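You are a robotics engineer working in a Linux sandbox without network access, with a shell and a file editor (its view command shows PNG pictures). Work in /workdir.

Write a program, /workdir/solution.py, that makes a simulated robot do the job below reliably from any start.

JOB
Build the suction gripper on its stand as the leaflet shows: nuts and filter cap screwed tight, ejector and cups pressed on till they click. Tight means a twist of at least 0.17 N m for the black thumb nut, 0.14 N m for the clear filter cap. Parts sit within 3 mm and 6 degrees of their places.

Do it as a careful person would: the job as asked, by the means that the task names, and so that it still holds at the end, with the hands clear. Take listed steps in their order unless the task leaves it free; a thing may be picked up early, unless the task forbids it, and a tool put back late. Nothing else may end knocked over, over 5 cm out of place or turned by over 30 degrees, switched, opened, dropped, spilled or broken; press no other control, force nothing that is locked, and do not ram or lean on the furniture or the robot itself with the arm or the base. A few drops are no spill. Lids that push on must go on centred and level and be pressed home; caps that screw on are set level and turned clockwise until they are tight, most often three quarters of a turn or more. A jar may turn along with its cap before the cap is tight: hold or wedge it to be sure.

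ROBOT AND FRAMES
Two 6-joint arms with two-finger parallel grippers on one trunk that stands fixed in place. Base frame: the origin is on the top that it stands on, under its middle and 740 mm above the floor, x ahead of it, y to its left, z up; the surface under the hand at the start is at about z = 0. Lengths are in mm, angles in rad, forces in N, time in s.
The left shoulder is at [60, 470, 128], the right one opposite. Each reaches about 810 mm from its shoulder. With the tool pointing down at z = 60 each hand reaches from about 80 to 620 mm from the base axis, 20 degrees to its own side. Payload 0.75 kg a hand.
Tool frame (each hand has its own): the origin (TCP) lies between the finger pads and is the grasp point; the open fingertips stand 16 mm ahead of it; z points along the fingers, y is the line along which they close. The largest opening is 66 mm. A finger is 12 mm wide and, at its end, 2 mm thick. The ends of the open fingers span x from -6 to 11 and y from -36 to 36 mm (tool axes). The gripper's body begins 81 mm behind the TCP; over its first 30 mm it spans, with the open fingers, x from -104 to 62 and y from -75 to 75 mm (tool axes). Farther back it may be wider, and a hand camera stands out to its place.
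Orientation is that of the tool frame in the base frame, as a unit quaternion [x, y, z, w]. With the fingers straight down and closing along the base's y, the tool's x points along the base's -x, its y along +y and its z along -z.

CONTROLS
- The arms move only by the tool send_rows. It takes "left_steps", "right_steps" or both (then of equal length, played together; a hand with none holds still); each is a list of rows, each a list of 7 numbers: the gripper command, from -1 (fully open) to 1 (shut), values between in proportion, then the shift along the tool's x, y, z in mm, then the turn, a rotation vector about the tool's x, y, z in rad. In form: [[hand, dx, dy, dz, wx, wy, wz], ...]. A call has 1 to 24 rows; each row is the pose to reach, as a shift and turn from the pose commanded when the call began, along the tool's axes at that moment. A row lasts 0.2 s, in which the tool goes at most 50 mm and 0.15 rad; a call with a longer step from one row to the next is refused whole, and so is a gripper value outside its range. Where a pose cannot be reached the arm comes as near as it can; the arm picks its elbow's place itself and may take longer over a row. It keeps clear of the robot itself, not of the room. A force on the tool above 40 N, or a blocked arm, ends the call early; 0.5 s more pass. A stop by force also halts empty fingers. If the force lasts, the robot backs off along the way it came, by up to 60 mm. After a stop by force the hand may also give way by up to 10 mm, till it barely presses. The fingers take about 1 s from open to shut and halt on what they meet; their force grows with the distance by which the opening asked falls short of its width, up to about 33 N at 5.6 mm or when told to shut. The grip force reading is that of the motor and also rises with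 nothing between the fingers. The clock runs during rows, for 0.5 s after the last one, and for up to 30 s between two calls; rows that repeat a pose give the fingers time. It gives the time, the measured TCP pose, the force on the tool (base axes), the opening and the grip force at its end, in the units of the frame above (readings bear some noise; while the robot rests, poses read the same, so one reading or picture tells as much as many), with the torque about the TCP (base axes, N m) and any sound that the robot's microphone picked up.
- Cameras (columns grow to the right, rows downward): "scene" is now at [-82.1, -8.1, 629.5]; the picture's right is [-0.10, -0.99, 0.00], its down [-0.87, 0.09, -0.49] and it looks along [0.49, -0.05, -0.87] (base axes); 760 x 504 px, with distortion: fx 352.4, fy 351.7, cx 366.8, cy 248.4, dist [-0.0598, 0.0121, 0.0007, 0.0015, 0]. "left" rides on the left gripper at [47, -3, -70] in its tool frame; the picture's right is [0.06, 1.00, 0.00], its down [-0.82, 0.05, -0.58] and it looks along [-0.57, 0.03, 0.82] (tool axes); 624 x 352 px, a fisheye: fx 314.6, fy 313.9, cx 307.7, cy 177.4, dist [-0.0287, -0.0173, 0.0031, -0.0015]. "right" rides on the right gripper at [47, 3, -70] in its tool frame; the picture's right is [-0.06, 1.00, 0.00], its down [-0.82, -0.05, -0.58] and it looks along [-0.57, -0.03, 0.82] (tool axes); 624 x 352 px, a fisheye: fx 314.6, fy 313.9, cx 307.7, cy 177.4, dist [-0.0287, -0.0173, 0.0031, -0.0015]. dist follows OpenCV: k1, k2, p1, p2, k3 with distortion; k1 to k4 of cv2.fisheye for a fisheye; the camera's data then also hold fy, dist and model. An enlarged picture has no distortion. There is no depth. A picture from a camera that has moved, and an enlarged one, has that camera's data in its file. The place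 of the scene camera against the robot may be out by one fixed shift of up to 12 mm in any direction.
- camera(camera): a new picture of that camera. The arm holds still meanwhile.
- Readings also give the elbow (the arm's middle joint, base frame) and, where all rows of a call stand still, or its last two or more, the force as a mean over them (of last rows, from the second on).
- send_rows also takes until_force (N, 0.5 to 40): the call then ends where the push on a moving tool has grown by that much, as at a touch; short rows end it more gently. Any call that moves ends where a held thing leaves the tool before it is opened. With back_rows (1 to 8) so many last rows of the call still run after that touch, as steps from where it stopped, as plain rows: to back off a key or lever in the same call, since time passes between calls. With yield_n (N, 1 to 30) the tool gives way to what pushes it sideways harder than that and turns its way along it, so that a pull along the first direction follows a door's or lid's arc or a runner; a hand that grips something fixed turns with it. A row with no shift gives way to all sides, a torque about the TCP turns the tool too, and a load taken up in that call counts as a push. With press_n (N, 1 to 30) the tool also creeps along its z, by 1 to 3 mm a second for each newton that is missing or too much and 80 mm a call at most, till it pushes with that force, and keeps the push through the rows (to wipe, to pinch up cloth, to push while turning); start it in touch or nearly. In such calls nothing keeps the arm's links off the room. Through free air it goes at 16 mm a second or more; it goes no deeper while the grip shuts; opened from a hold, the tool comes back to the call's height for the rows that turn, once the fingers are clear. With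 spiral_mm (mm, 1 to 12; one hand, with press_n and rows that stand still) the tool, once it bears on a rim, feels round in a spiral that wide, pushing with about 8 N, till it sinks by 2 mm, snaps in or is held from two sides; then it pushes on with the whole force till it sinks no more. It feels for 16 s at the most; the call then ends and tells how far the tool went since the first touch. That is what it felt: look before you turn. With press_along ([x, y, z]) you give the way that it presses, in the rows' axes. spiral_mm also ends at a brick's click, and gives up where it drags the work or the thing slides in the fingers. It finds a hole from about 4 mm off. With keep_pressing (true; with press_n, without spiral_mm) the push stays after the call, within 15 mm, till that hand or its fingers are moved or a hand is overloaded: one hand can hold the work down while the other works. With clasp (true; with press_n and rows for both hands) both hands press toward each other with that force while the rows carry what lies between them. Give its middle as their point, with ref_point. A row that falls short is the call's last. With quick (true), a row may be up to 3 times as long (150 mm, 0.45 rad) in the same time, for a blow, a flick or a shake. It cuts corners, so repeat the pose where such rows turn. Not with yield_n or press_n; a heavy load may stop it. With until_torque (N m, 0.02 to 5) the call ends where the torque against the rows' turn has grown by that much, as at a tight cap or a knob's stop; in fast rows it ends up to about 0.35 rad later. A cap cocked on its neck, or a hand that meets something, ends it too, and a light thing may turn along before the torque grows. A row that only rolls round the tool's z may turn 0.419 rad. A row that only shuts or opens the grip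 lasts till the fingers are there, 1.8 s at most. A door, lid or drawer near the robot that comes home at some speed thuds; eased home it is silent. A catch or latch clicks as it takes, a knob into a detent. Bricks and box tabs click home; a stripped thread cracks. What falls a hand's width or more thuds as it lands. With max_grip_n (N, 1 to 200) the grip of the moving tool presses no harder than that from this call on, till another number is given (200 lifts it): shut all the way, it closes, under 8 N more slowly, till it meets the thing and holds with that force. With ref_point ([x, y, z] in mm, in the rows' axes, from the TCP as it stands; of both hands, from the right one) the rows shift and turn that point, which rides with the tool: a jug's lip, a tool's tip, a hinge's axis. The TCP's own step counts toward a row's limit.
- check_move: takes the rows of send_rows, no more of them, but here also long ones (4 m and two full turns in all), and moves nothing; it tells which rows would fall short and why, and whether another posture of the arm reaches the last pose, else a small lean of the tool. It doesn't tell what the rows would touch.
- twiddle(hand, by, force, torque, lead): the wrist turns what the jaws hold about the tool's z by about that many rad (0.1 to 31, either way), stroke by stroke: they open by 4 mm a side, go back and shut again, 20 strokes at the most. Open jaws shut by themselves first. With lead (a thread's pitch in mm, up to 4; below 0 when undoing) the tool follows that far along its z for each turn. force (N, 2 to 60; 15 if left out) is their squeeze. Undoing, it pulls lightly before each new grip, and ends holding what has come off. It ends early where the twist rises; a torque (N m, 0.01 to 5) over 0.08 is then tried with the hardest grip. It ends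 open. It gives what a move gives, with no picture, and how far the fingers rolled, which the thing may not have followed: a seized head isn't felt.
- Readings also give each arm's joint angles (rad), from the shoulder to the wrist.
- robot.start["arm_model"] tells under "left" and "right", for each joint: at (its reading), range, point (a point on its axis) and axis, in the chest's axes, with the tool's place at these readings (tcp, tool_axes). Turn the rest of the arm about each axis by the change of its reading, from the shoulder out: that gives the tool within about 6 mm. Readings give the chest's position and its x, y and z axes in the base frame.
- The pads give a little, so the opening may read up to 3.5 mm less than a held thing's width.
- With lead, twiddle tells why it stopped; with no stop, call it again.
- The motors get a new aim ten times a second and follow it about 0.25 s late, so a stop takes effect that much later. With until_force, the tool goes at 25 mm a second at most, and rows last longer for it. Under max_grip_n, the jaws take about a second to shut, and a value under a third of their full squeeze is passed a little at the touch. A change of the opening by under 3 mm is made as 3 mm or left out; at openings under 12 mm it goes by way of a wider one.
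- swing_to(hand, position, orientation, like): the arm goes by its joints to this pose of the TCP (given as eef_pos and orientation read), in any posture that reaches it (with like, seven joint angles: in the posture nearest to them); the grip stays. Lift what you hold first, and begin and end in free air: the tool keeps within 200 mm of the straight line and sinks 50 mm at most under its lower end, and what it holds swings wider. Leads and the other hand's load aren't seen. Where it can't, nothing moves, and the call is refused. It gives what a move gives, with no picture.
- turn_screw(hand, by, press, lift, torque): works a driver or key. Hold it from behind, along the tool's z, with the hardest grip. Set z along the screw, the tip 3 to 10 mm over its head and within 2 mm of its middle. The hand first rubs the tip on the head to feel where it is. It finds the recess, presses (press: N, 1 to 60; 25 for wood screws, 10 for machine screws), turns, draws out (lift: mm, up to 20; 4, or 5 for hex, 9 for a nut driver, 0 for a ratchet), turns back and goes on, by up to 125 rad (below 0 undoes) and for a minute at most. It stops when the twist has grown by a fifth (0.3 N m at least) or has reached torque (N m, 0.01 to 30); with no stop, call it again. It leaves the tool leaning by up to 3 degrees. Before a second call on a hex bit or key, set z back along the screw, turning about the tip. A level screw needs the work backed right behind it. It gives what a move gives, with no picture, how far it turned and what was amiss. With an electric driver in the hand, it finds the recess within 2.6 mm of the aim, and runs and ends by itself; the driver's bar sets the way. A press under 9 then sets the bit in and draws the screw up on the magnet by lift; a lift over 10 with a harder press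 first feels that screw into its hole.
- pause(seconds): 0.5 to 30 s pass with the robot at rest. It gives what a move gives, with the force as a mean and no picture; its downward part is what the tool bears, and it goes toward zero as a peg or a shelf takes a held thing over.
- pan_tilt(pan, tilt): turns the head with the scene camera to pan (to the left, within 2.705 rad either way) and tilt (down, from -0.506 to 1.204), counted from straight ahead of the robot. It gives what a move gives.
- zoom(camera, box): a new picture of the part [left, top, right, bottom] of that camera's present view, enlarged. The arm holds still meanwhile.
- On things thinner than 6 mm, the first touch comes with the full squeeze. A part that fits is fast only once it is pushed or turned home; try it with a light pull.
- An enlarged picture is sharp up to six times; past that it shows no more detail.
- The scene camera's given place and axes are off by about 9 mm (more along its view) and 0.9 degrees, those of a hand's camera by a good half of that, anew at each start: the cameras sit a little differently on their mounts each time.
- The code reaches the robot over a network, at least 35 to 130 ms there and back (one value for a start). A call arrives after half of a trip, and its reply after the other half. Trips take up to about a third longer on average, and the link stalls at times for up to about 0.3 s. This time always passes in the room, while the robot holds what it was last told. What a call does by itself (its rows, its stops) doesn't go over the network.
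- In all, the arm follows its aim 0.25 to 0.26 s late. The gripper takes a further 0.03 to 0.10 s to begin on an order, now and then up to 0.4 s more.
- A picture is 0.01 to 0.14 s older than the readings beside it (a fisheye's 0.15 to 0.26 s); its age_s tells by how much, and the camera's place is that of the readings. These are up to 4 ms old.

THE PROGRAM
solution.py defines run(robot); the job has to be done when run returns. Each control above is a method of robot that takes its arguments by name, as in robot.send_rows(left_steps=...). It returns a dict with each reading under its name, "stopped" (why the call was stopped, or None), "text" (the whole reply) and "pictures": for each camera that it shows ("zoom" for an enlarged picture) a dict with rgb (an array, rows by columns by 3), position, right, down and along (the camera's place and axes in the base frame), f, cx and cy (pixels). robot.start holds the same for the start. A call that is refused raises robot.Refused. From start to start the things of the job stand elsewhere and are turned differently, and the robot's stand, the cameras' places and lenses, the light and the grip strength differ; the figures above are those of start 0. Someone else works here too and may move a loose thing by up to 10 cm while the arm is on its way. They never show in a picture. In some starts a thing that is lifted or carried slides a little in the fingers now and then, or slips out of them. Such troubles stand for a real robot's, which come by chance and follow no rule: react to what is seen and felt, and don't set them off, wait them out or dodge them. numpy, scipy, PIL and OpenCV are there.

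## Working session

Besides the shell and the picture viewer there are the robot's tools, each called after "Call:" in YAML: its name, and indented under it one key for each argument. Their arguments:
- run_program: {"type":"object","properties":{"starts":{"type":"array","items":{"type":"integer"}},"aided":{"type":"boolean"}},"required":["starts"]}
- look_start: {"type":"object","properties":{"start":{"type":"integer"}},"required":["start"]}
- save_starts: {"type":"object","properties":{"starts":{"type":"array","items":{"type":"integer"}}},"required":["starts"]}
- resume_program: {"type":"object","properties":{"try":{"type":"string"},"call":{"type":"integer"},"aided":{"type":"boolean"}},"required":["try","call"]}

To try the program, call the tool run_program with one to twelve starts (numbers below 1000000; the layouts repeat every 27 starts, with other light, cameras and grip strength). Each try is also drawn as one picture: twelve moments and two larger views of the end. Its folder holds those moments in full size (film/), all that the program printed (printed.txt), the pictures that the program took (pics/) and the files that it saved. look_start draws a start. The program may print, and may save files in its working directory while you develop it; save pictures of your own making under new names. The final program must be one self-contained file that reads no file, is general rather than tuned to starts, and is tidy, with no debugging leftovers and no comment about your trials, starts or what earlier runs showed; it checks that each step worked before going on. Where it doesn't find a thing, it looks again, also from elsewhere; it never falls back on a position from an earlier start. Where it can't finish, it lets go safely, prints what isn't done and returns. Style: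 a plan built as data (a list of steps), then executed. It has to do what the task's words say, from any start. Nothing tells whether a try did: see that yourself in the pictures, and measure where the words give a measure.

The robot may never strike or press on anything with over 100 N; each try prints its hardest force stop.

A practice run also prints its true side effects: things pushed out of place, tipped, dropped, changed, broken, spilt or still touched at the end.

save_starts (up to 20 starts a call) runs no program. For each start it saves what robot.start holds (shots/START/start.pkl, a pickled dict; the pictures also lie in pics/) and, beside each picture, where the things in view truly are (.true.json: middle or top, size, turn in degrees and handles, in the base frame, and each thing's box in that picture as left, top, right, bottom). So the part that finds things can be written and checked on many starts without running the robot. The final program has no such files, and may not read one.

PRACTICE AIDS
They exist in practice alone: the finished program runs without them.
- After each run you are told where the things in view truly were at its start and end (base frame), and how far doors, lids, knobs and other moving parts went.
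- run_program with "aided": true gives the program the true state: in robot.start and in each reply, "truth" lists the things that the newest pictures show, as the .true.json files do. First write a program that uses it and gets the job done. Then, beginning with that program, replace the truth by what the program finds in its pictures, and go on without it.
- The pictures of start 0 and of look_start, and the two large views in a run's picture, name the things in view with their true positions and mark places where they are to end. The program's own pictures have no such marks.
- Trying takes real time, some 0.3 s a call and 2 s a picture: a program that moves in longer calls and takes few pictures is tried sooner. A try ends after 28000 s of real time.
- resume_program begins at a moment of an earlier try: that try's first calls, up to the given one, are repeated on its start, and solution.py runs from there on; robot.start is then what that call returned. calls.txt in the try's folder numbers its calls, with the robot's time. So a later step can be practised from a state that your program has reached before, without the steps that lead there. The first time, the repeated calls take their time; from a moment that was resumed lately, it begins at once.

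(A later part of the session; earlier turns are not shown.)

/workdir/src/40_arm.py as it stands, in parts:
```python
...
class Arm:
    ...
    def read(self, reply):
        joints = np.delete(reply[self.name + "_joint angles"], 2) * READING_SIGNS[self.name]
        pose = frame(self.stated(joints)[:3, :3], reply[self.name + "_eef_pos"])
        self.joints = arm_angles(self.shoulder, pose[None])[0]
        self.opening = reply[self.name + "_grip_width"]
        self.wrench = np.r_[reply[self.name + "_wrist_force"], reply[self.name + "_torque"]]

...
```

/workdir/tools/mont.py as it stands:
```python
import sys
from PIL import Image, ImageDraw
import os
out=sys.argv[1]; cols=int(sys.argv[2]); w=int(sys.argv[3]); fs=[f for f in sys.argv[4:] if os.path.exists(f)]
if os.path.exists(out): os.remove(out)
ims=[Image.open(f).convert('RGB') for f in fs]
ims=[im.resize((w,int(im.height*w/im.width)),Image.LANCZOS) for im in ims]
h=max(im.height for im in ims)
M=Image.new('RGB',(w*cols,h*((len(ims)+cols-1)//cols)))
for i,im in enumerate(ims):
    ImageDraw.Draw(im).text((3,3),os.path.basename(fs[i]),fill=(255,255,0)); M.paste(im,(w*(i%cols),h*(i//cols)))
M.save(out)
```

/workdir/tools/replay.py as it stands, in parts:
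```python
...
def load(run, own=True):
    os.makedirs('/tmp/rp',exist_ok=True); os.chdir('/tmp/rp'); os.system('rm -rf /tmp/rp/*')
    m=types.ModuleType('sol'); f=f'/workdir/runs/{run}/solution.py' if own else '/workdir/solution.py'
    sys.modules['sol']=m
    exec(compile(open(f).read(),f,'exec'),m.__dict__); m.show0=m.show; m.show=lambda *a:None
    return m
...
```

Call:
run_program:
  starts: [14,15,16,17,18,19,20,21,22,23,24,25]
  aided: false

```text
start 14: the program ran to its end; ended at 1269 s after 751 calls; force stops 0; side effects: none; picture: runs/045_start14/film.png
truly, at the start (base frame, mm): blue manifold middle [233.0, 284.0, 23.0], turned -96.0 degrees; keeper plate middle [365.0, 235.0, 16.0], turned -117.0 degrees; white filter middle [402.0, -82.0, 11.0], turned -145.0 degrees; brass plunger middle [295.0, -136.0, 28.0], turned 4.0 degrees; brass plunger middle [75.0, -207.0, 28.0], turned -98.0 degrees; brass plunger middle [109.0, -316.0, 28.0], turned -90.0 degrees; brass plunger middle [258.0, -146.0, 28.0], turned 164.0 degrees; black thumb nut middle [434.0, -191.0, 8.0], turned 95.0 degrees; black thumb nut middle [177.0, 12.0, 8.0], turned -115.0 degrees; clear filter cap middle [157.0, -110.0, 18.0], turned 120.0 degrees; vacuum ejector middle [515.0, -279.0, 9.0], turned -124.0 degrees; red suction cup middle [231.0, 60.0, 14.0], turned -134.0 degrees; red suction cup middle [444.0, -436.0, 10.0], turned -35.0 degrees; red suction cup middle [324.0, -258.0, 10.0], turned -53.0 degrees; red suction cup middle [186.0, -189.0, 10.0], turned 94.0 degrees; fittings holder middle [380.0, -260.0, 7.0], turned -90.0 degrees
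truly, at the end (base frame, mm): blue manifold middle [295.0, 29.0, 51.0], turned -90.0 degrees; keeper plate middle [295.0, 71.0, 55.0], turned -90.0 degrees; white filter middle [295.0, -73.0, 67.0], turned 127.0 degrees; brass plunger middle [311.0, 46.0, 64.0], turned -54.0 degrees; brass plunger middle [279.0, 97.0, 64.0], turned -11.0 degrees; brass plunger middle [280.0, 47.0, 64.0], turned -17.0 degrees; brass plunger middle [311.0, 97.0, 64.0], turned 168.0 degrees; black thumb nut middle [295.0, 11.0, 66.0], turned 159.0 degrees; black thumb nut middle [295.0, 133.0, 66.0], turned 136.0 degrees; clear filter cap middle [295.0, -72.0, 66.0], turned 33.0 degrees; vacuum ejector middle [295.0, -30.0, 68.0], turned -89.0 degrees; red suction cup middle [279.0, 97.0, 95.0], turned 140.0 degrees; red suction cup middle [311.0, 97.0, 95.0], turned -54.0 degrees; red suction cup middle [311.0, 46.0, 95.0], turned -39.0 degrees; red suction cup middle [279.0, 47.0, 96.0], turned -173.0 degrees; fittings holder middle [380.0, -260.0, 7.0], turned -90.0 degrees
lay on the keeper plate: the keeper doesn't come free
The suction gripper is built.

start 15: the program ran to its end; ended at 1426 s after 830 calls; force stops 0; side effects: none; picture: runs/045_start15/film.png
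truly, at the start (base frame, mm): blue manifold middle [145.0, 197.0, 23.0], turned -92.0 degrees; keeper plate middle [363.0, 168.0, 16.0], turned -51.0 degrees; white filter middle [498.0, -405.0, 11.0], turned -22.0 degrees; brass plunger middle [241.0, -555.0, 28.0], turned 129.0 degrees; brass plunger middle [150.0, -17.0, 28.0], turned 4.0 degrees; brass plunger middle [487.0, -481.0, 28.0], turned 47.0 degrees; brass plunger middle [611.0, -387.0, 28.0], turned -3.0 degrees; black thumb nut middle [394.0, -160.0, 8.0], turned 83.0 degrees; black thumb nut middle [323.0, -65.0, 20.0], turned 128.0 degrees; clear filter cap middle [140.0, -335.0, 18.0], turned -28.0 degrees; vacuum ejector middle [438.0, -294.0, 9.0], turned -15.0 degrees; red suction cup middle [300.0, -421.0, 10.0], turned -22.0 degrees; red suction cup middle [392.0, -103.0, 10.0], turned -68.0 degrees; red suction cup middle [191.0, -125.0, 10.0], turned 148.0 degrees; red suction cup middle [437.0, -402.0, 10.0], turned 30.0 degrees; plunger holder middle [260.0, -319.0, 9.0], turned -102.0 degrees
truly, at the end (base frame, mm): blue manifold middle [295.0, -72.0, 51.0], turned -90.0 degrees; keeper plate middle [296.0, -29.0, 55.0], turned 90.0 degrees; white filter middle [295.0, -172.0, 67.0], turned -128.0 degrees; brass plunger middle [279.0, -53.0, 64.0], turned -34.0 degrees; brass plunger middle [311.0, -53.0, 64.0], turned 148.0 degrees; brass plunger middle [280.0, -3.0, 64.0], turned 122.0 degrees; brass plunger middle [311.0, -4.0, 64.0], turned -169.0 degrees; black thumb nut middle [295.0, -90.0, 67.0], turned -38.0 degrees; black thumb nut middle [295.0, 32.0, 66.0], turned 69.0 degrees; clear filter cap middle [295.0, -173.0, 66.0], turned 41.0 degrees; vacuum ejector middle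 [294.0, -131.0, 68.0], turned -90.0 degrees; red suction cup middle [312.0, -53.0, 95.0], turned -29.0 degrees; red suction cup middle [279.0, -53.0, 95.0], turned -146.0 degrees; red suction cup middle [311.0, -4.0, 96.0], turned 18.0 degrees; red suction cup middle [279.0, -3.0, 96.0], turned 161.0 degrees; fittings holder middle [376.0, -365.0, 7.0], turned -90.0 degrees
lay on the keeper plate: the keeper doesn't come free
lay on the keeper plate: the keeper doesn't come free
The suction gripper is built.

start 16: the program ran to its end; ended at 1580 s after 914 calls; force stops 0; side effects: none; picture: runs/045_start16/film.png
truly, at the start (base frame, mm): blue manifold middle [216.0, 275.0, 23.0], turned 112.0 degrees; keeper plate middle [364.0, 264.0, 16.0], turned -101.0 degrees; white filter middle [269.0, -522.0, 11.0], turned -6.0 degrees; brass plunger middle [394.0, -66.0, 28.0], turned 106.0 degrees; brass plunger middle [245.0, -180.0, 28.0], turned 19.0 degrees; brass plunger middle [316.0, -237.0, 28.0], turned -174.0 degrees; brass plunger middle [159.0, -145.0, 28.0], turned -6.0 degrees; black thumb nut middle [387.0, -445.0, 22.0], turned -113.0 degrees; black thumb nut middle [299.0, -78.0, 20.0], turned 51.0 degrees; clear filter cap middle [231.0, -130.0, 18.0], turned 117.0 degrees; vacuum ejector middle [397.0, -200.0, 9.0], turned 95.0 degrees; red suction cup middle [193.0, -335.0, 10.0], turned 111.0 degrees; red suction cup middle [189.0, -391.0, 10.0], turned -168.0 degrees; red suction cup middle [155.0, -102.0, 10.0], turned 42.0 degrees; red suction cup middle [201.0, -264.0, 10.0], turned 39.0 degrees; leaflet middle [547.0, 65.0, 133.0], turned -91.0 degrees
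truly, at the end (base frame, mm): blue manifold middle [295.0, -71.0, 51.0], turned -90.0 degrees; keeper plate middle [295.0, -28.0, 55.0], turned -90.0 degrees; white filter middle [295.0, -173.0, 67.0], turned 177.0 degrees; brass plunger middle [311.0, -53.0, 64.0], turned -74.0 degrees; brass plunger middle [279.0, -53.0, 64.0], turned -145.0 degrees; brass plunger middle [279.0, -3.0, 64.0], turned -85.0 degrees; brass plunger middle [311.0, -3.0, 64.0], turned -124.0 degrees; black thumb nut middle [295.0, -89.0, 66.0], turned 62.0 degrees; black thumb nut middle [295.0, 33.0, 66.0], turned 61.0 degrees; clear filter cap middle [295.0, -172.0, 66.0], turned -162.0 degrees; vacuum ejector middle [294.0, -130.0, 69.0], turned -90.0 degrees; red suction cup middle [311.0, -54.0, 96.0], turned -5.0 degrees; red suction cup middle [311.0, -3.0, 95.0], turned -40.0 degrees; red suction cup middle [279.0, -3.0, 95.0], turned 157.0 degrees; red suction cup middle [279.0, -53.0, 95.0], turned -168.0 degrees; fittings holder middle [368.0, -390.0, 7.0], turned -97.0 degrees
The suction gripper is built.

start 17: the program ran to its end; ended at 1283 s after 763 calls; force stops 0; side effects: none; picture: runs/045_start17/film.png
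truly, at the start (base frame, mm): blue manifold middle [101.0, 235.0, 23.0], turned -42.0 degrees; keeper plate middle [326.0, 277.0, 16.0], turned -119.0 degrees; white filter middle [81.0, -268.0, 11.0], turned 17.0 degrees; brass plunger middle [399.0, 7.0, 28.0], turned -117.0 degrees; brass plunger middle [184.0, -220.0, 28.0], turned 25.0 degrees; brass plunger middle [461.0, -433.0, 28.0], turned 143.0 degrees; brass plunger middle [476.0, -249.0, 28.0], turned 155.0 degrees; black thumb nut middle [421.0, 51.0, 8.0], turned 80.0 degrees; black thumb nut middle [291.0, -414.0, 8.0], turned 14.0 degrees; clear filter cap middle [237.0, -425.0, 18.0], turned 80.0 degrees; vacuum ejector middle [145.0, -152.0, 9.0], turned 37.0 degrees; red suction cup middle [140.0, 80.0, 10.0], turned 168.0 degrees; red suction cup middle [441.0, -359.0, 10.0], turned 141.0 degrees; red suction cup middle [355.0, -53.0, 14.0], turned -1.0 degrees; red suction cup middle [430.0, -303.0, 10.0], turned 35.0 degrees; keeper rest middle [326.0, 277.0, 6.0], turned -119.0 degrees
truly, at the end (base frame, mm): blue manifold middle [295.0, 29.0, 51.0], turned -90.0 degrees; keeper plate middle [295.0, 72.0, 55.0], turned 90.0 degrees; white filter middle [295.0, -71.0, 67.0], turned 66.0 degrees; brass plunger middle [311.0, 97.0, 64.0], turned -87.0 degrees; brass plunger middle [279.0, 47.0, 64.0], turned 54.0 degrees; brass plunger middle [279.0, 97.0, 64.0], turned 125.0 degrees; brass plunger middle [311.0, 48.0, 64.0], turned 152.0 degrees; black thumb nut middle [295.0, 133.0, 66.0], turned 107.0 degrees; black thumb nut middle [295.0, 11.0, 66.0], turned -111.0 degrees; clear filter cap middle [295.0, -72.0, 66.0], turned -153.0 degrees; vacuum ejector middle [294.0, -30.0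, 69.0], turned -90.0 degrees; red suction cup middle [279.0, 47.0, 95.0], turned -164.0 degrees; red suction cup middle [311.0, 97.0, 96.0], turned -10.0 degrees; red suction cup middle [279.0, 97.0, 95.0], turned 147.0 degrees; red suction cup middle [311.0, 47.0, 96.0], turned 103.0 degrees; fittings holder middle [373.0, -253.0, 7.0], turned -96.0 degrees
The suction gripper is built.

start 18: the program ran to its end; ended at 1414 s after 849 calls; force stops 0; side effects: none; picture: runs/045_start18/film.png
truly, at the start (base frame, mm): blue manifold middle [145.0, 203.0, 23.0], turned 117.0 degrees; keeper plate middle [347.0, 321.0, 16.0], turned -116.0 degrees; white filter middle [199.0, -58.0, 11.0], turned -125.0 degrees; brass plunger middle [133.0, -314.0, 28.0], turned -93.0 degrees; brass plunger middle [115.0, 27.0, 28.0], turned 64.0 degrees; brass plunger middle [321.0, -279.0, 28.0], turned -98.0 degrees; brass plunger middle [37.0, -313.0, 28.0], turned -59.0 degrees; black thumb nut middle [338.0, -145.0, 8.0], turned 15.0 degrees; black thumb nut middle [139.0, -224.0, 8.0], turned 134.0 degrees; clear filter cap middle [302.0, -126.0, 16.0], turned -154.0 degrees; vacuum ejector middle [306.0, -456.0, 9.0], turned -110.0 degrees; red suction cup middle [421.0, -14.0, 10.0], turned -43.0 degrees; red suction cup middle [470.0, -390.0, 10.0], turned 71.0 degrees; red suction cup middle [475.0, -214.0, 10.0], turned -169.0 degrees; red suction cup middle [138.0, -75.0, 10.0], turned 15.0 degrees; plunger holder middle [260.0, -260.0, 9.0], turned -90.0 degrees
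truly, at the end (base frame, mm): blue manifold middle [295.0, 29.0, 51.0], turned -90.0 degrees; keeper plate middle [295.0, 72.0, 55.0], turned 90.0 degrees; white filter middle [295.0, -72.0, 67.0], turned 80.0 degrees; brass plunger middle [311.0, 47.0, 64.0], turned -4.0 degrees; brass plunger middle [311.0, 97.0, 64.0], turned 93.0 degrees; brass plunger middle [279.0, 47.0, 64.0], turned -9.0 degrees; brass plunger middle [279.0, 97.0, 64.0], turned 32.0 degrees; black thumb nut middle [295.0, 11.0, 66.0], turned -82.0 degrees; black thumb nut middle [296.0, 133.0, 66.0], turned -123.0 degrees; clear filter cap middle [294.0, -72.0, 66.0], turned -31.0 degrees; vacuum ejector middle [294.0, -30.0, 69.0], turned -90.0 degrees; red suction cup middle [311.0, 97.0, 95.0], turned 21.0 degrees; red suction cup middle [279.0, 97.0, 95.0], turned -165.0 degrees; red suction cup middle [279.0, 47.0, 95.0], turned -85.0 degrees; red suction cup middle [311.0, 47.0, 95.0], turned -154.0 degrees; keeper rest middle [347.0, 321.0, 6.0], turned -116.0 degrees
put in plunger 2: the plunger slipped out of the fingers
press in the ejector: the ejector slipped out of the fingers
press on cup 3: the cup slipped out of the fingers
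The suction gripper is built.

start 19: the program ran to its end; ended at 1438 s after 877 calls; force stops 0; side effects: none; picture: runs/045_start19/film.png
truly, at the start (base frame, mm): blue manifold middle [83.0, 219.0, 23.0], turned -74.0 degrees; keeper plate middle [252.0, 303.0, 16.0], turned -98.0 degrees; white filter middle [349.0, -456.0, 11.0], turned 174.0 degrees; brass plunger middle [123.0, -323.0, 28.0], turned 63.0 degrees; brass plunger middle [103.0, -171.0, 28.0], turned -173.0 degrees; brass plunger middle [228.0, 32.0, 28.0], turned -86.0 degrees; brass plunger middle [70.0, -235.0, 28.0], turned -78.0 degrees; black thumb nut middle [168.0, -76.0, 8.0], turned -16.0 degrees; black thumb nut middle [378.0, -100.0, 8.0], turned -56.0 degrees; clear filter cap middle [402.0, -18.0, 18.0], turned 144.0 degrees; vacuum ejector middle [483.0, -272.0, 9.0], turned 169.0 degrees; red suction cup middle [342.0, -438.0, 10.0], turned -49.0 degrees; red suction cup middle [216.0, -193.0, 10.0], turned -172.0 degrees; red suction cup middle [373.0, 34.0, 10.0], turned -135.0 degrees; red suction cup middle [262.0, -407.0, 10.0], turned 134.0 degrees; plunger holder middle [271.0, -278.0, 9.0], turned -91.0 degrees
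truly, at the end (base frame, mm): blue manifold middle [295.0, 29.0, 51.0], turned -90.0 degrees; keeper plate middle [295.0, 72.0, 55.0], turned -90.0 degrees; white filter middle [296.0, -72.0, 67.0], turned 126.0 degrees; brass plunger middle [279.0, 47.0, 64.0], turned -113.0 degrees; brass plunger middle [311.0, 47.0, 64.0], turned -173.0 degrees; brass plunger middle [311.0, 97.0, 64.0], turned 100.0 degrees; brass plunger middle [280.0, 97.0, 64.0], turned 30.0 degrees; black thumb nut middle [295.0, 133.0, 66.0], turned 43.0 degrees; black thumb nut middle [295.0, 11.0, 66.0], turned -18.0 degrees; clear filter cap middle [295.0, -72.0, 66.0], turned 75.0 degrees; vacuum ejector middle [296.0, -30.0, 68.0], turned -90.0 degrees; red suction cup middle [280.0, 97.0, 95.0], turned 46.0 degrees; red suction cup middle [312.0, 47.0, 95.0], turned -59.0 degrees; red suction cup middle [311.0, 97.0, 95.0], turned 42.0 degrees; red suction cup middle [279.0, 47.0, 95.0], turned -142.0 degrees; fittings holder middle [374.0, -277.0, 7.0], turned -88.0 degrees
set on the filter cap: the cap didn't stay in its seat
press on cup 2: the cup isn't where it was
The suction gripper is built.

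start 20: the program ran to its end; ended at 1276 s after 788 calls; force stops 0; side effects: none; picture: runs/045_start20/film.png
truly, at the start (base frame, mm): blue manifold middle [203.0, 290.0, 23.0], turned 52.0 degrees; keeper plate middle [355.0, 353.0, 16.0], turned -83.0 degrees; white filter middle [470.0, -122.0, 11.0], turned -30.0 degrees; brass plunger middle [187.0, -75.0, 28.0], turned -18.0 degrees; brass plunger middle [208.0, -26.0, 28.0], turned -136.0 degrees; brass plunger middle [586.0, -246.0, 28.0], turned 162.0 degrees; brass plunger middle [264.0, -398.0, 28.0], turned -96.0 degrees; black thumb nut middle [376.0, 69.0, 8.0], turned 48.0 degrees; black thumb nut middle [224.0, -138.0, 8.0], turned 88.0 degrees; clear filter cap middle [337.0, -123.0, 16.0], turned -131.0 degrees; vacuum ejector middle [501.0, -178.0, 9.0], turned -36.0 degrees; red suction cup middle [288.0, -406.0, 10.0], turned 8.0 degrees; red suction cup middle [206.0, -425.0, 10.0], turned -91.0 degrees; red suction cup middle [165.0, -289.0, 10.0], turned 129.0 degrees; red suction cup middle [314.0, -246.0, 10.0], turned 34.0 degrees; keeper rest middle [355.0, 353.0, 6.0], turned -83.0 degrees
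truly, at the end (base frame, mm): blue manifold middle [295.0, 29.0, 51.0], turned -90.0 degrees; keeper plate middle [295.0, 72.0, 55.0], turned -90.0 degrees; white filter middle [295.0, -72.0, 67.0], turned -74.0 degrees; brass plunger middle [311.0, 47.0, 64.0], turned -109.0 degrees; brass plunger middle [279.0, 97.0, 64.0], turned 119.0 degrees; brass plunger middle [278.0, 47.0, 64.0], turned 84.0 degrees; black thumb nut middle [295.0, 133.0, 66.0], turned -75.0 degrees; black thumb nut middle [295.0, 11.0, 66.0], turned 53.0 degrees; clear filter cap middle [295.0, -72.0, 66.0], turned -71.0 degrees; vacuum ejector middle [294.0, -30.0, 68.0], turned -90.0 degrees; red suction cup middle [279.0, 97.0, 95.0], turned -140.0 degrees; red suction cup middle [278.0, 47.0, 96.0], turned 171.0 degrees; red suction cup middle [311.0, 97.0, 96.0], turned -38.0 degrees; red suction cup middle [314.0, -246.0, 10.0], turned 34.0 degrees; keeper rest middle [354.0, 353.0, 6.0], turned -83.0 degrees; fittings holder middle [382.0, -275.0, 7.0], turned -91.0 degrees
press on cup 4: there is no way to get hold of the cup
press on cup 4: there is no way to get hold of the cup
press on cup 4: there is no way to get hold of the cup
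press on cup 4: there is no way to get hold of the cup
press on cup 4: there is no way to get hold of the cup
press on cup 4: there is no way to get hold of the cup
press on cup 4: there is no way to get hold of the cup
press on cup 4: there is no way to get hold of the cup
Not done: press on cup 4; take the hands clear

start 21: the program ran to its end; ended at 2145 s after 1240 calls; force stops 0; side effects: none; picture: runs/045_start21/film.png
truly, at the start (base frame, mm): blue manifold middle [246.0, 321.0, 23.0], turned -114.0 degrees; keeper plate middle [391.0, 268.0, 16.0], turned -114.0 degrees; white filter middle [180.0, -187.0, 11.0], turned -136.0 degrees; brass plunger middle [116.0, -28.0, 28.0], turned -41.0 degrees; brass plunger middle [464.0, -166.0, 28.0], turned 69.0 degrees; brass plunger middle [187.0, -327.0, 28.0], turned 93.0 degrees; brass plunger middle [58.0, -325.0, 28.0], turned -73.0 degrees; black thumb nut middle [419.0, -60.0, 8.0], turned 157.0 degrees; black thumb nut middle [319.0, -96.0, 8.0], turned 75.0 degrees; clear filter cap middle [233.0, -110.0, 18.0], turned -43.0 degrees; vacuum ejector middle [600.0, -292.0, 9.0], turned 37.0 degrees; red suction cup middle [413.0, -442.0, 10.0], turned 87.0 degrees; red suction cup middle [202.0, 38.0, 10.0], turned 110.0 degrees; red suction cup middle [378.0, -411.0, 10.0], turned -43.0 degrees; red suction cup middle [418.0, -366.0, 10.0], turned -21.0 degrees; fittings holder middle [376.0, -262.0, 7.0], turned -93.0 degrees
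truly, at the end (base frame, mm): blue manifold middle [295.0, 29.0, 51.0], turned -90.0 degrees; keeper plate middle [295.0, 73.0, 55.0], turned 90.0 degrees; white filter middle [295.0, -72.0, 67.0], turned -147.0 degrees; brass plunger middle [310.0, 97.0, 64.0], turned -102.0 degrees; brass plunger middle [310.0, 47.0, 64.0], turned -11.0 degrees; brass plunger middle [279.0, 97.0, 64.0], turned -79.0 degrees; brass plunger middle [279.0, 47.0, 64.0], turned 57.0 degrees; black thumb nut middle [295.0, 133.0, 66.0], turned 142.0 degrees; black thumb nut middle [295.0, 11.0, 67.0], turned -140.0 degrees; clear filter cap middle [295.0, -72.0, 66.0], turned -89.0 degrees; vacuum ejector middle [294.0, -30.0, 68.0], turned -91.0 degrees; red suction cup middle [278.0, 47.0, 96.0], turned -153.0 degrees; red suction cup middle [310.0, 97.0, 95.0], turned -29.0 degrees; red suction cup middle [279.0, 97.0, 95.0], turned 49.0 degrees; red suction cup middle [310.0, 47.0, 95.0], turned -18.0 degrees; fittings holder middle [376.0, -262.0, 7.0], turned -93.0 degrees
clear the stand: the nut slipped out of the fingers
set on nut 2: the nut doesn't go into its seat
The suction gripper is built.

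start 22: the program ran to its end; ended at 1444 s after 803 calls; force stops 0; side effects: none; picture: runs/045_start22/film.png
truly, at the start (base frame, mm): blue manifold middle [101.0, 200.0, 23.0], turned -78.0 degrees; keeper plate middle [301.0, 269.0, 16.0], turned -66.0 degrees; white filter middle [372.0, 78.0, 11.0], turned -138.0 degrees; brass plunger middle [121.0, 6.0, 28.0], turned 134.0 degrees; brass plunger middle [270.0, -404.0, 28.0], turned 74.0 degrees; brass plunger middle [475.0, -446.0, 28.0], turned -127.0 degrees; brass plunger middle [166.0, -73.0, 28.0], turned 28.0 degrees; black thumb nut middle [311.0, -5.0, 20.0], turned 54.0 degrees; black thumb nut middle [382.0, 25.0, 8.0], turned -117.0 degrees; clear filter cap middle [183.0, -387.0, 18.0], turned 49.0 degrees; vacuum ejector middle [480.0, -318.0, 9.0], turned 10.0 degrees; red suction cup middle [167.0, 34.0, 10.0], turned 51.0 degrees; red suction cup middle [196.0, -228.0, 10.0], turned -96.0 degrees; red suction cup middle [315.0, -127.0, 10.0], turned 54.0 degrees; red suction cup middle [378.0, -78.0, 10.0], turned 171.0 degrees; fittings holder middle [380.0, -260.0, 7.0], turned -90.0 degrees
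truly, at the end (base frame, mm): blue manifold middle [295.0, 29.0, 51.0], turned -90.0 degrees; keeper plate middle [295.0, 71.0, 55.0], turned -90.0 degrees; white filter middle [295.0, -72.0, 67.0], turned 16.0 degrees; brass plunger middle [311.0, 97.0, 64.0], turned 147.0 degrees; brass plunger middle [280.0, 47.0, 64.0], turned -105.0 degrees; brass plunger middle [279.0, 97.0, 64.0], turned 127.0 degrees; brass plunger middle [312.0, 47.0, 64.0], turned -91.0 degrees; black thumb nut middle [295.0, 11.0, 66.0], turned 85.0 degrees; black thumb nut middle [295.0, 133.0, 67.0], turned 106.0 degrees; clear filter cap middle [295.0, -72.0, 66.0], turned -112.0 degrees; vacuum ejector middle [295.0, -30.0, 68.0], turned -90.0 degrees; red suction cup middle [279.0, 97.0, 95.0], turned -137.0 degrees; red suction cup middle [311.0, 47.0, 95.0], turned -21.0 degrees; red suction cup middle [280.0, 47.0, 95.0], turned -175.0 degrees; red suction cup middle [311.0, 97.0, 95.0], turned -156.0 degrees; fittings holder middle [380.0, -260.0, 7.0], turned -90.0 degrees
press on cup 2: the cup slipped out of the fingers
The suction gripper is built.

start 23: the program ran to its end; ended at 1651 s after 978 calls; force stops 0; side effects: none; picture: runs/045_start23/film.png
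truly, at the start (base frame, mm): blue manifold middle [186.0, 166.0, 23.0], turned -24.0 degrees; keeper plate middle [359.0, 228.0, 16.0], turned -90.0 degrees; white filter middle [161.0, -301.0, 11.0], turned -105.0 degrees; brass plunger middle [77.0, -212.0, 28.0], turned 142.0 degrees; brass plunger middle [206.0, -153.0, 28.0], turned -150.0 degrees; brass plunger middle [586.0, -270.0, 28.0], turned 80.0 degrees; brass plunger middle [368.0, -519.0, 28.0], turned -60.0 degrees; black thumb nut middle [478.0, -318.0, 8.0], turned 112.0 degrees; black thumb nut middle [211.0, -52.0, 8.0], turned -147.0 degrees; clear filter cap middle [472.0, -479.0, 18.0], turned 149.0 degrees; vacuum ejector middle [277.0, -246.0, 9.0], turned -16.0 degrees; red suction cup middle [355.0, -160.0, 10.0], turned 48.0 degrees; red suction cup middle [331.0, -105.0, 22.0], turned -89.0 degrees; red suction cup middle [321.0, -482.0, 10.0], turned 11.0 degrees; red suction cup middle [234.0, -497.0, 14.0], turned -55.0 degrees; fittings holder middle [380.0, -360.0, 7.0], turned -90.0 degrees
truly, at the end (base frame, mm): blue manifold middle [391.0, -53.0, 23.0], turned -98.0 degrees; keeper plate middle [397.0, -11.0, 27.0], turned 82.0 degrees; white filter middle [377.0, -153.0, 39.0], turned 43.0 degrees; brass plunger middle [377.0, -33.0, 36.0], turned -150.0 degrees; brass plunger middle [416.0, 12.0, 36.0], turned 171.0 degrees; brass plunger middle [385.0, 16.0, 36.0], turned -2.0 degrees; brass plunger middle [409.0, -38.0, 36.0], turned -53.0 degrees; black thumb nut middle [388.0, -71.0, 38.0], turned 100.0 degrees; black thumb nut middle [405.0, 50.0, 38.0], turned 114.0 degrees; clear filter cap middle [377.0, -153.0, 38.0], turned -6.0 degrees; vacuum ejector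 middle [382.0, -112.0, 40.0], turned -98.0 degrees; red suction cup middle [385.0, 16.0, 68.0], turned -175.0 degrees; red suction cup middle [416.0, 12.0, 67.0], turned -169.0 degrees; red suction cup middle [377.0, -33.0, 68.0], turned -179.0 degrees; red suction cup middle [408.0, -47.0, 70.0], turned -4.0 degrees; fittings holder middle [380.0, -360.0, 7.0], turned -90.0 degrees
clear the stand: the cup isn't where it was
press on cup 4: the cup doesn't come free
press on cup 4: the cup doesn't come free
press on cup 4: the cup isn't where it was
press on cup 4: the cup isn't where it was
press on cup 4: the cup doesn't come free
press on cup 4: the cup isn't where it was
press on cup 4: the cup isn't where it was
press on cup 4: the cup isn't where it was
Not done: press on cup 4; take the hands clear

start 24: the program ran to its end; ended at 1260 s after 751 calls; force stops 0; side effects: none; picture: runs/045_start24/film.png
truly, at the start (base frame, mm): blue manifold middle [158.0, 181.0, 23.0], turned -116.0 degrees; keeper plate middle [452.0, 323.0, 16.0], turned -93.0 degrees; white filter middle [440.0, -253.0, 11.0], turned 13.0 degrees; brass plunger middle [298.0, -205.0, 28.0], turned 165.0 degrees; brass plunger middle [311.0, -165.0, 28.0], turned 57.0 degrees; brass plunger middle [400.0, -44.0, 28.0], turned -40.0 degrees; brass plunger middle [480.0, -339.0, 28.0], turned 146.0 degrees; black thumb nut middle [163.0, -243.0, 8.0], turned 178.0 degrees; black thumb nut middle [279.0, 25.0, 20.0], turned -82.0 degrees; clear filter cap middle [341.0, -447.0, 18.0], turned 81.0 degrees; vacuum ejector middle [273.0, -353.0, 9.0], turned 107.0 degrees; red suction cup middle [380.0, -160.0, 24.0], turned 66.0 degrees; red suction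 cup middle [290.0, -291.0, 10.0], turned 96.0 degrees; red suction cup middle [167.0, 22.0, 10.0], turned -30.0 degrees; red suction cup middle [333.0, -273.0, 10.0], turned -175.0 degrees; fittings holder middle [380.0, -260.0, 7.0], turned -90.0 degrees
truly, at the end (base frame, mm): blue manifold middle [295.0, 29.0, 51.0], turned -90.0 degrees; keeper plate middle [294.0, 72.0, 55.0], turned 90.0 degrees; white filter middle [295.0, -71.0, 67.0], turned -125.0 degrees; brass plunger middle [279.0, 47.0, 64.0], turned 165.0 degrees; brass plunger middle [310.0, 47.0, 64.0], turned 148.0 degrees; brass plunger middle [310.0, 97.0, 64.0], turned 41.0 degrees; brass plunger middle [279.0, 97.0, 64.0], turned 131.0 degrees; black thumb nut middle [295.0, 11.0, 66.0], turned -157.0 degrees; black thumb nut middle [295.0, 133.0, 66.0], turned 50.0 degrees; clear filter cap middle [295.0, -72.0, 66.0], turned 110.0 degrees; vacuum ejector middle [294.0, -30.0, 69.0], turned -89.0 degrees; red suction cup middle [279.0, 97.0, 95.0], turned -126.0 degrees; red suction cup middle [279.0, 47.0, 95.0], turned -157.0 degrees; red suction cup middle [310.0, 97.0, 95.0], turned -152.0 degrees; red suction cup middle [310.0, 47.0, 95.0], turned 27.0 degrees; keeper rest middle [452.0, 323.0, 6.0], turned -93.0 degrees
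press on cup 2: the cup isn't where it was
The suction gripper is built.

start 25: the program ran to its end; ended at 1422 s after 828 calls; force stops 0; side effects: none; picture: runs/045_start25/film.png
truly, at the start (base frame, mm): blue manifold middle [119.0, 257.0, 23.0], turned -39.0 degrees; keeper plate middle [355.0, 170.0, 16.0], turned -86.0 degrees; white filter middle [349.0, -463.0, 11.0], turned 4.0 degrees; brass plunger middle [119.0, 24.0, 28.0], turned -10.0 degrees; brass plunger middle [355.0, -17.0, 28.0], turned -135.0 degrees; brass plunger middle [27.0, -331.0, 28.0], turned 27.0 degrees; brass plunger middle [70.0, -303.0, 28.0], turned 72.0 degrees; black thumb nut middle [406.0, -461.0, 8.0], turned -147.0 degrees; black thumb nut middle [292.0, -208.0, 8.0], turned -149.0 degrees; clear filter cap middle [291.0, -146.0, 24.0], turned -96.0 degrees; vacuum ejector middle [504.0, -259.0, 9.0], turned -47.0 degrees; red suction cup middle [416.0, -400.0, 10.0], turned 119.0 degrees; red suction cup middle [333.0, -341.0, 22.0], turned 121.0 degrees; red suction cup middle [263.0, -147.0, 17.0], turned -71.0 degrees; red suction cup middle [269.0, -437.0, 10.0], turned 40.0 degrees; leaflet middle [529.0, 43.0, 133.0], turned -95.0 degrees
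truly, at the end (base frame, mm): blue manifold middle [245.0, -22.0, 51.0], turned -90.0 degrees; keeper plate middle [245.0, 22.0, 55.0], turned 90.0 degrees; white filter middle [245.0, -122.0, 67.0], turned 7.0 degrees; brass plunger middle [261.0, 47.0, 64.0], turned -71.0 degrees; brass plunger middle [261.0, -3.0, 64.0], turned -166.0 degrees; brass plunger middle [229.0, -4.0, 64.0], turned 102.0 degrees; brass plunger middle [229.0, 47.0, 64.0], turned 148.0 degrees; black thumb nut middle [245.0, 82.0, 66.0], turned -134.0 degrees; black thumb nut middle [245.0, -40.0, 66.0], turned 114.0 degrees; clear filter cap middle [245.0, -123.0, 66.0], turned 118.0 degrees; vacuum ejector middle [243.0, -81.0, 69.0], turned -90.0 degrees; red suction cup middle [229.0, 47.0, 96.0], turned -177.0 degrees; red suction cup middle [261.0, 47.0, 96.0], turned -50.0 degrees; red suction cup middle [229.0, -4.0, 95.0], turned 124.0 degrees; red suction cup middle [261.0, -3.0, 95.0], turned -53.0 degrees; fittings holder middle [338.0, -242.0, 7.0], turned -97.0 degrees
clear the stand: the cup isn't where it was
press on cup 1: the cup doesn't come free
The suction gripper is built.
```

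```bash
cd /workdir; head -c 1500 runs/045_start23/calls.txt; ls runs/045_start23 runs/045_start23/pics | head -30; cat tools/rec.py
```

```text
1 2.3 s send_rows
2 4.8 s send_rows
3 5.9 s pan_tilt
4 6.0 s zoom
5 6.1 s zoom
6 6.2 s zoom
7 6.3 s zoom
8 6.4 s zoom
9 6.5 s zoom
10 6.6 s zoom
11 6.7 s zoom
12 6.8 s zoom
13 13.2 s send_rows
14 13.3 s zoom
15 13.3 s zoom
16 13.6 s zoom
17 17.5 s send_rows
18 17.6 s zoom
19 21.5 s send_rows
20 21.6 s zoom
21 26.8 s send_rows
22 30.3 s send_rows
23 30.4 s zoom
24 30.5 s zoom
25 30.7 s zoom
26 34.6 s send_rows
27 34.7 s zoom
28 38.6 s send_rows
29 38.7 s zoom
30 46.7 s send_rows
31 50.6 s send_rows
32 50.7 s zoom
33 57.8 s send_rows
34 57.8 s zoom
35 60.5 s send_rows
36 64.6 s send_rows
37 64.7 s zoom
38 64.8 s zoom
39 64.9 s zoom
40 65.0 s zoom
41 65.0 s zoom
42 65.2 s zoom
43 65.2 s zoom
44 65.3 s zoom
45 65.4 s zoom
46 73.1 s send_rows
47 73.2 s zoom
48 75.3 s send_rows
49 75.4 s zoom
50 77.5 s send_rows
51 79.8 s send_rows
52 79.9 s zoom
53 83.0 s send_rows
54 88.6 s send_rows
55 89.6 s send_rows
56 89.7 s zoom
57 89.8 s zoom
58 92.1 s send_rows
59 93.3 s send_rows
60 94.5 s send_rows
61 95.7 s send_rows
62 96.7 s send_rows
63 97.9 s send_rows
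64 100.5 s send_rows
65 100.6 s zoom
66 106.8 s send_rows
67 106.9 s zoom
68 109.0 s send_rows
69 109.1 s zoom
70 111.2 s send_rows
71 112.8 s send_rows
72 112.9 s zoom
73 115.7 s send_rows
74 120.4 s send_rows
75 120.5 s zoom
76 120.6 s zoom
77 122.7 s send_rows
78 123.9 s send_rows
79 125.1 s send_rows
80 126.3 s send_rows
81 127.3 s send_rows
82 128.5 s send_rows
83 130.9 s send_rows
84 131.0 s zoom
85 135.4 s send_rows
86 139.5 sruns/045_start23:
calls.txt
film
film.png
pics
printed.txt
solution.py

runs/045_start23/pics:
000_left.json
000_left.png
000_right.json
000_right.png
000_scene.json
000_scene.png
005_zoom.json
005_zoom.png
006_zoom.json
006_zoom.png
007_zoom.json
007_zoom.png
008_zoom.json
008_zoom.png
009_zoom.json
009_zoom.png
010_zoom.json
010_zoom.png
011_zoom.json
011_zoom.png
012_zoom.json
# loads a run's records, with pictures
import pickle, glob, json, os, cv2, numpy as np
def load_run(run, rgb=True):
    d=f'/workdir/runs/{run}'; f=open(d+'/rec.pkl','rb'); start=pickle.load(f); calls=[]
    while True:
        try: calls.append(pickle.load(f))
        except Exception: break
    files=sorted((x for x in glob.glob(d+'/pics/*.png') if not os.path.basename(x).startswith('000')),key=lambda x:int(os.path.basename(x).split('_')[0]))
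    if 'zoom' in start['pictures']: files=files[1:]
    k=0
    for n,name,kw,r in calls:
        for key,p in r['pictures'].items():
            if k<len(files):
                p['file']=files[k]
                if rgb: p['rgb']=cv2.imread(files[k])[:,:,::-1]
            k+=1
    return start,calls
def truth(s):
    t=[]
    for c in ('scene','left','right'): t+=json.load(open(f'/workdir/shots/{s%27}/pics/000_{c}.true.json'))['things']
    return list({(x['name'],tuple(x['centre'])):x for x in t}.values())
```

View /workdir/runs/045_start23/film.png

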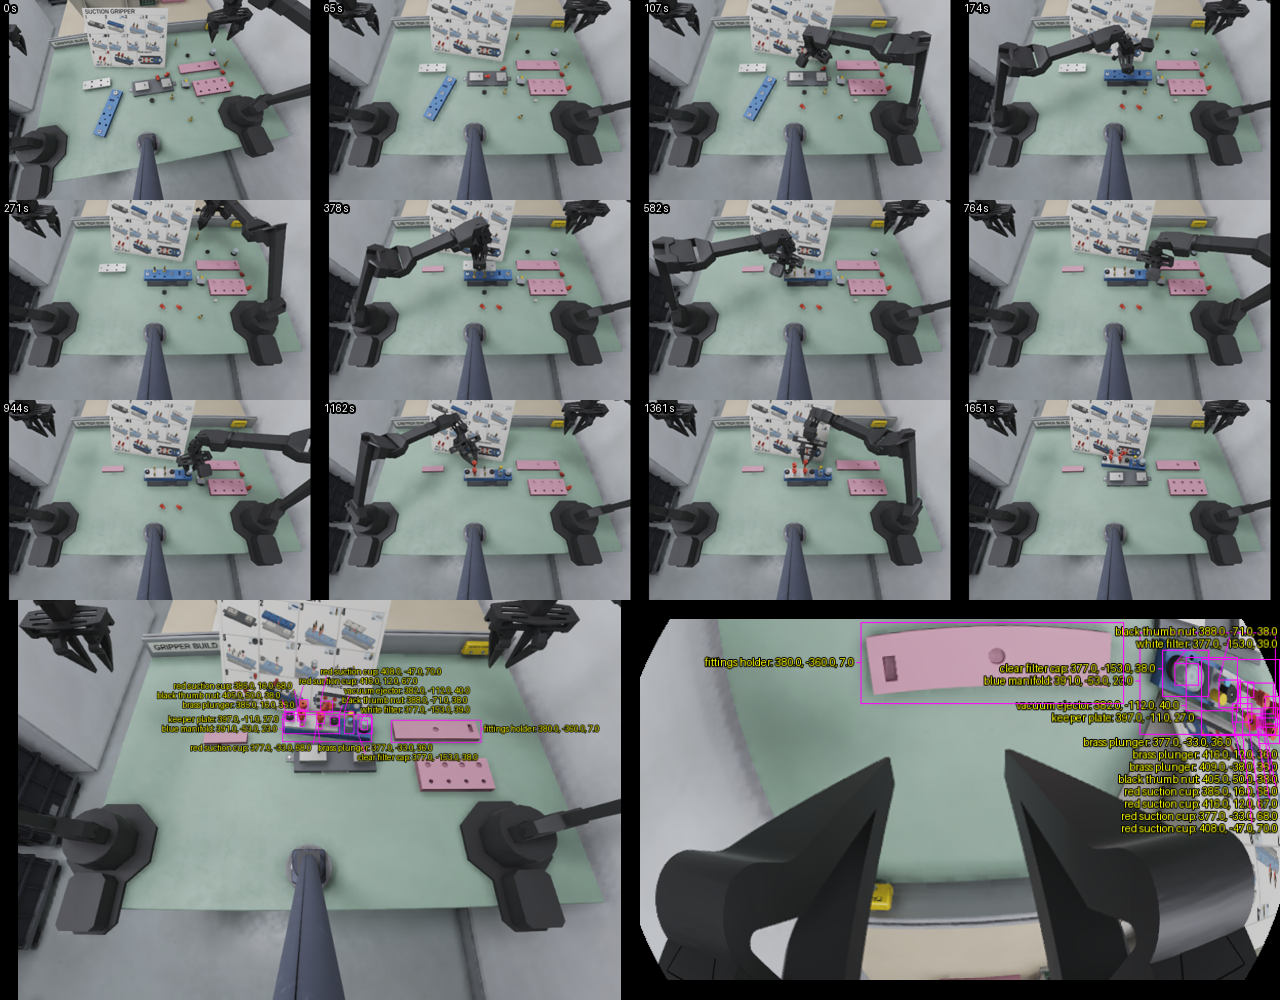

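```bash
cd /workdir; cat runs/045_start23/printed.txt | head -30; python3 - <<'E'
import glob,json,os
calls=[l.split() for l in open('/workdir/runs/045_start23/calls.txt')]
z=[c for c in calls if c[3]=='zoom']
fs=sorted((f for f in glob.glob('/workdir/runs/045_start23/pics/*zoom.json')),key=lambda f:int(os.path.basename(f).split('_')[0]))
print(len(z),len(fs)); print(open(fs[-1]).read()[:700])
for c,f in zip(z,fs):
    j=json.load(open(f))
    if float(c[1])>1300 and j['position'][2]<500: print(c[0],c[1],os.path.basename(f),[round(x) for x in j['position']])
E
```

```text
clear the stand: the cup isn't where it was
press on cup 4: the cup doesn't come free
press on cup 4: the cup doesn't come free
press on cup 4: the cup isn't where it was
press on cup 4: the cup isn't where it was
press on cup 4: the cup doesn't come free
press on cup 4: the cup isn't where it was
press on cup 4: the cup isn't where it was
press on cup 4: the cup isn't where it was
Not done: press on cup 4; take the hands clear
327 327
{"position": [-90.4, -0.1, 622.4], "right": [-0.0026, -1.0, 0.0], "down": [-0.9131, 0.0024, -0.4077], "along": [0.4077, -0.0011, -0.9131], "f": 1040.8, "cx": -293.4, "cy": -31.8, "age_s": 0.05}
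747 1303.9 806_zoom.json [125, -111, 92]
751 1314.7 810_zoom.json [185, -46, 118]
752 1314.8 811_zoom.json [185, -46, 118]
759 1324.6 818_zoom.json [185, -47, 141]
764 1340.0 823_zoom.json [144, -104, 152]
767 1344.5 826_zoom.json [142, -106, 129]
770 1349.4 829_zoom.json [143, -106, 97]
773 1357.8 832_zoom.json [397, -82, 160]
777 1365.8 837_zoom.json [396, -82, 145]
780 1370.9 840_zoom.json [396, -81, 142]
787 1378.0 847_zoom.json [397, -82, 132]
791 1384.0 851_zoom.json [396, -80, 139]
810 1405.7 870_zoom.json [290, -45, 258]
812 1410.8 872_zoom.json [297, -44, 233]
815 1420.1 875_zoom.json [297, -42, 200]
817 1422.4 877_zoom.json [298, -43, 209]
820 1427.8 880_zoom.json [260, -38, 215]
822 1430.1 882_zoom.json [263, -36, 190]
824 1432.8 885_zoom.json [262, -35, 185]
828 1440.3 889_zoom.json [264, -36, 185]
832 1443.7 893_zoom.json [268, -37, 184]
838 1458.0 899_zoom.json [273, -39, 182]
844 1472.4 905_zoom.json [278, -39, 174]
847 1477.2 908_zoom.json [278, -39, 184]
867 1502.1 928_zoom.json [436, -1, 156]
882 1521.4 944_zoom.json [437, -15, 160]
897 1539.5 959_zoom.json [347, -86, 234]
900 1546.6 962_zoom.json [258, -55, 237]
902 1548.8 964_zoom.json [258, -56, 211]
905 1556.1 967_zoom.json [266, -55, 209]
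908 1561.1 970_zoom.json [266, -54, 182]
911 1565.6 973_zoom.json [267, -55, 191]
933 1591.6 996_zoom.json [437, -69, 174]
935 1595.8 998_zoom.json [449, -48, 142]
949 1614.1 1012_zoom.json [369, 12, 156]
952 1624.5 1015_zoom.json [414, 109, 145]
966 1640.7 1029_zoom.json [373, 50, 140]
```

```bash
cd /workdir/runs/045_start23/pics; python3 /workdir/tools/mont.py /tmp/a.png 5 380 {832,837,840,847,851,870,872,875,877,880,882,885,889,893,899,905,908,928,944,959}_zoom.png; sed -n 773,850p ../calls.txt | awk '{printf "%s:%s:%s ",$1,$2,substr($4,1,1)}'
```

```text
773:1357.8:z 774:1361.0:s 775:1363.4:s 776:1365.8:s 777:1365.8:z 778:1368.4:s 779:1370.8:s 780:1370.9:z 781:1372.1:s 782:1373.3:s 783:1374.5:s 784:1375.7:s 785:1376.9:s 786:1377.9:s 787:1378.0:z 788:1381.0:s 789:1382.6:s 790:1384.0:s 791:1384.0:z 792:1385.4:s 793:1386.6:s 794:1387.8:s 795:1388.8:s 796:1390.2:s 797:1392.4:s 798:1398.0:s 799:1399.6:s 800:1399.7:z 801:1399.8:z 802:1399.9:z 803:1400.0:z 804:1400.0:z 805:1400.1:z 806:1400.2:z 807:1400.3:z 808:1400.4:z 809:1405.6:s 810:1405.7:z 811:1410.7:s 812:1410.8:z 813:1418.0:s 814:1420.0:s 815:1420.1:z 816:1422.3:s 817:1422.4:z 818:1424.8:s 819:1427.7:s 820:1427.8:z 821:1430.0:s 822:1430.1:z 823:1432.7:s 824:1432.8:z 825:1435.4:s 826:1437.8:s 827:1440.2:s 828:1440.3:z 829:1441.5:s 830:1442.6:s 831:1443.6:s 832:1443.7:z 833:1449.3:s 834:1454.7:s 835:1455.7:s 836:1456.9:s 837:1457.9:s 838:1458.0:z 839:1463.8:s 840:1469.2:s 841:1470.1:s 842:1471.3:s 843:1472.3:s 844:1472.4:z 845:1476.0:s 846:1477.2:s 847:1477.2:z 848:1478.6:s 849:1479.8:s 850:1481.0:s 
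```

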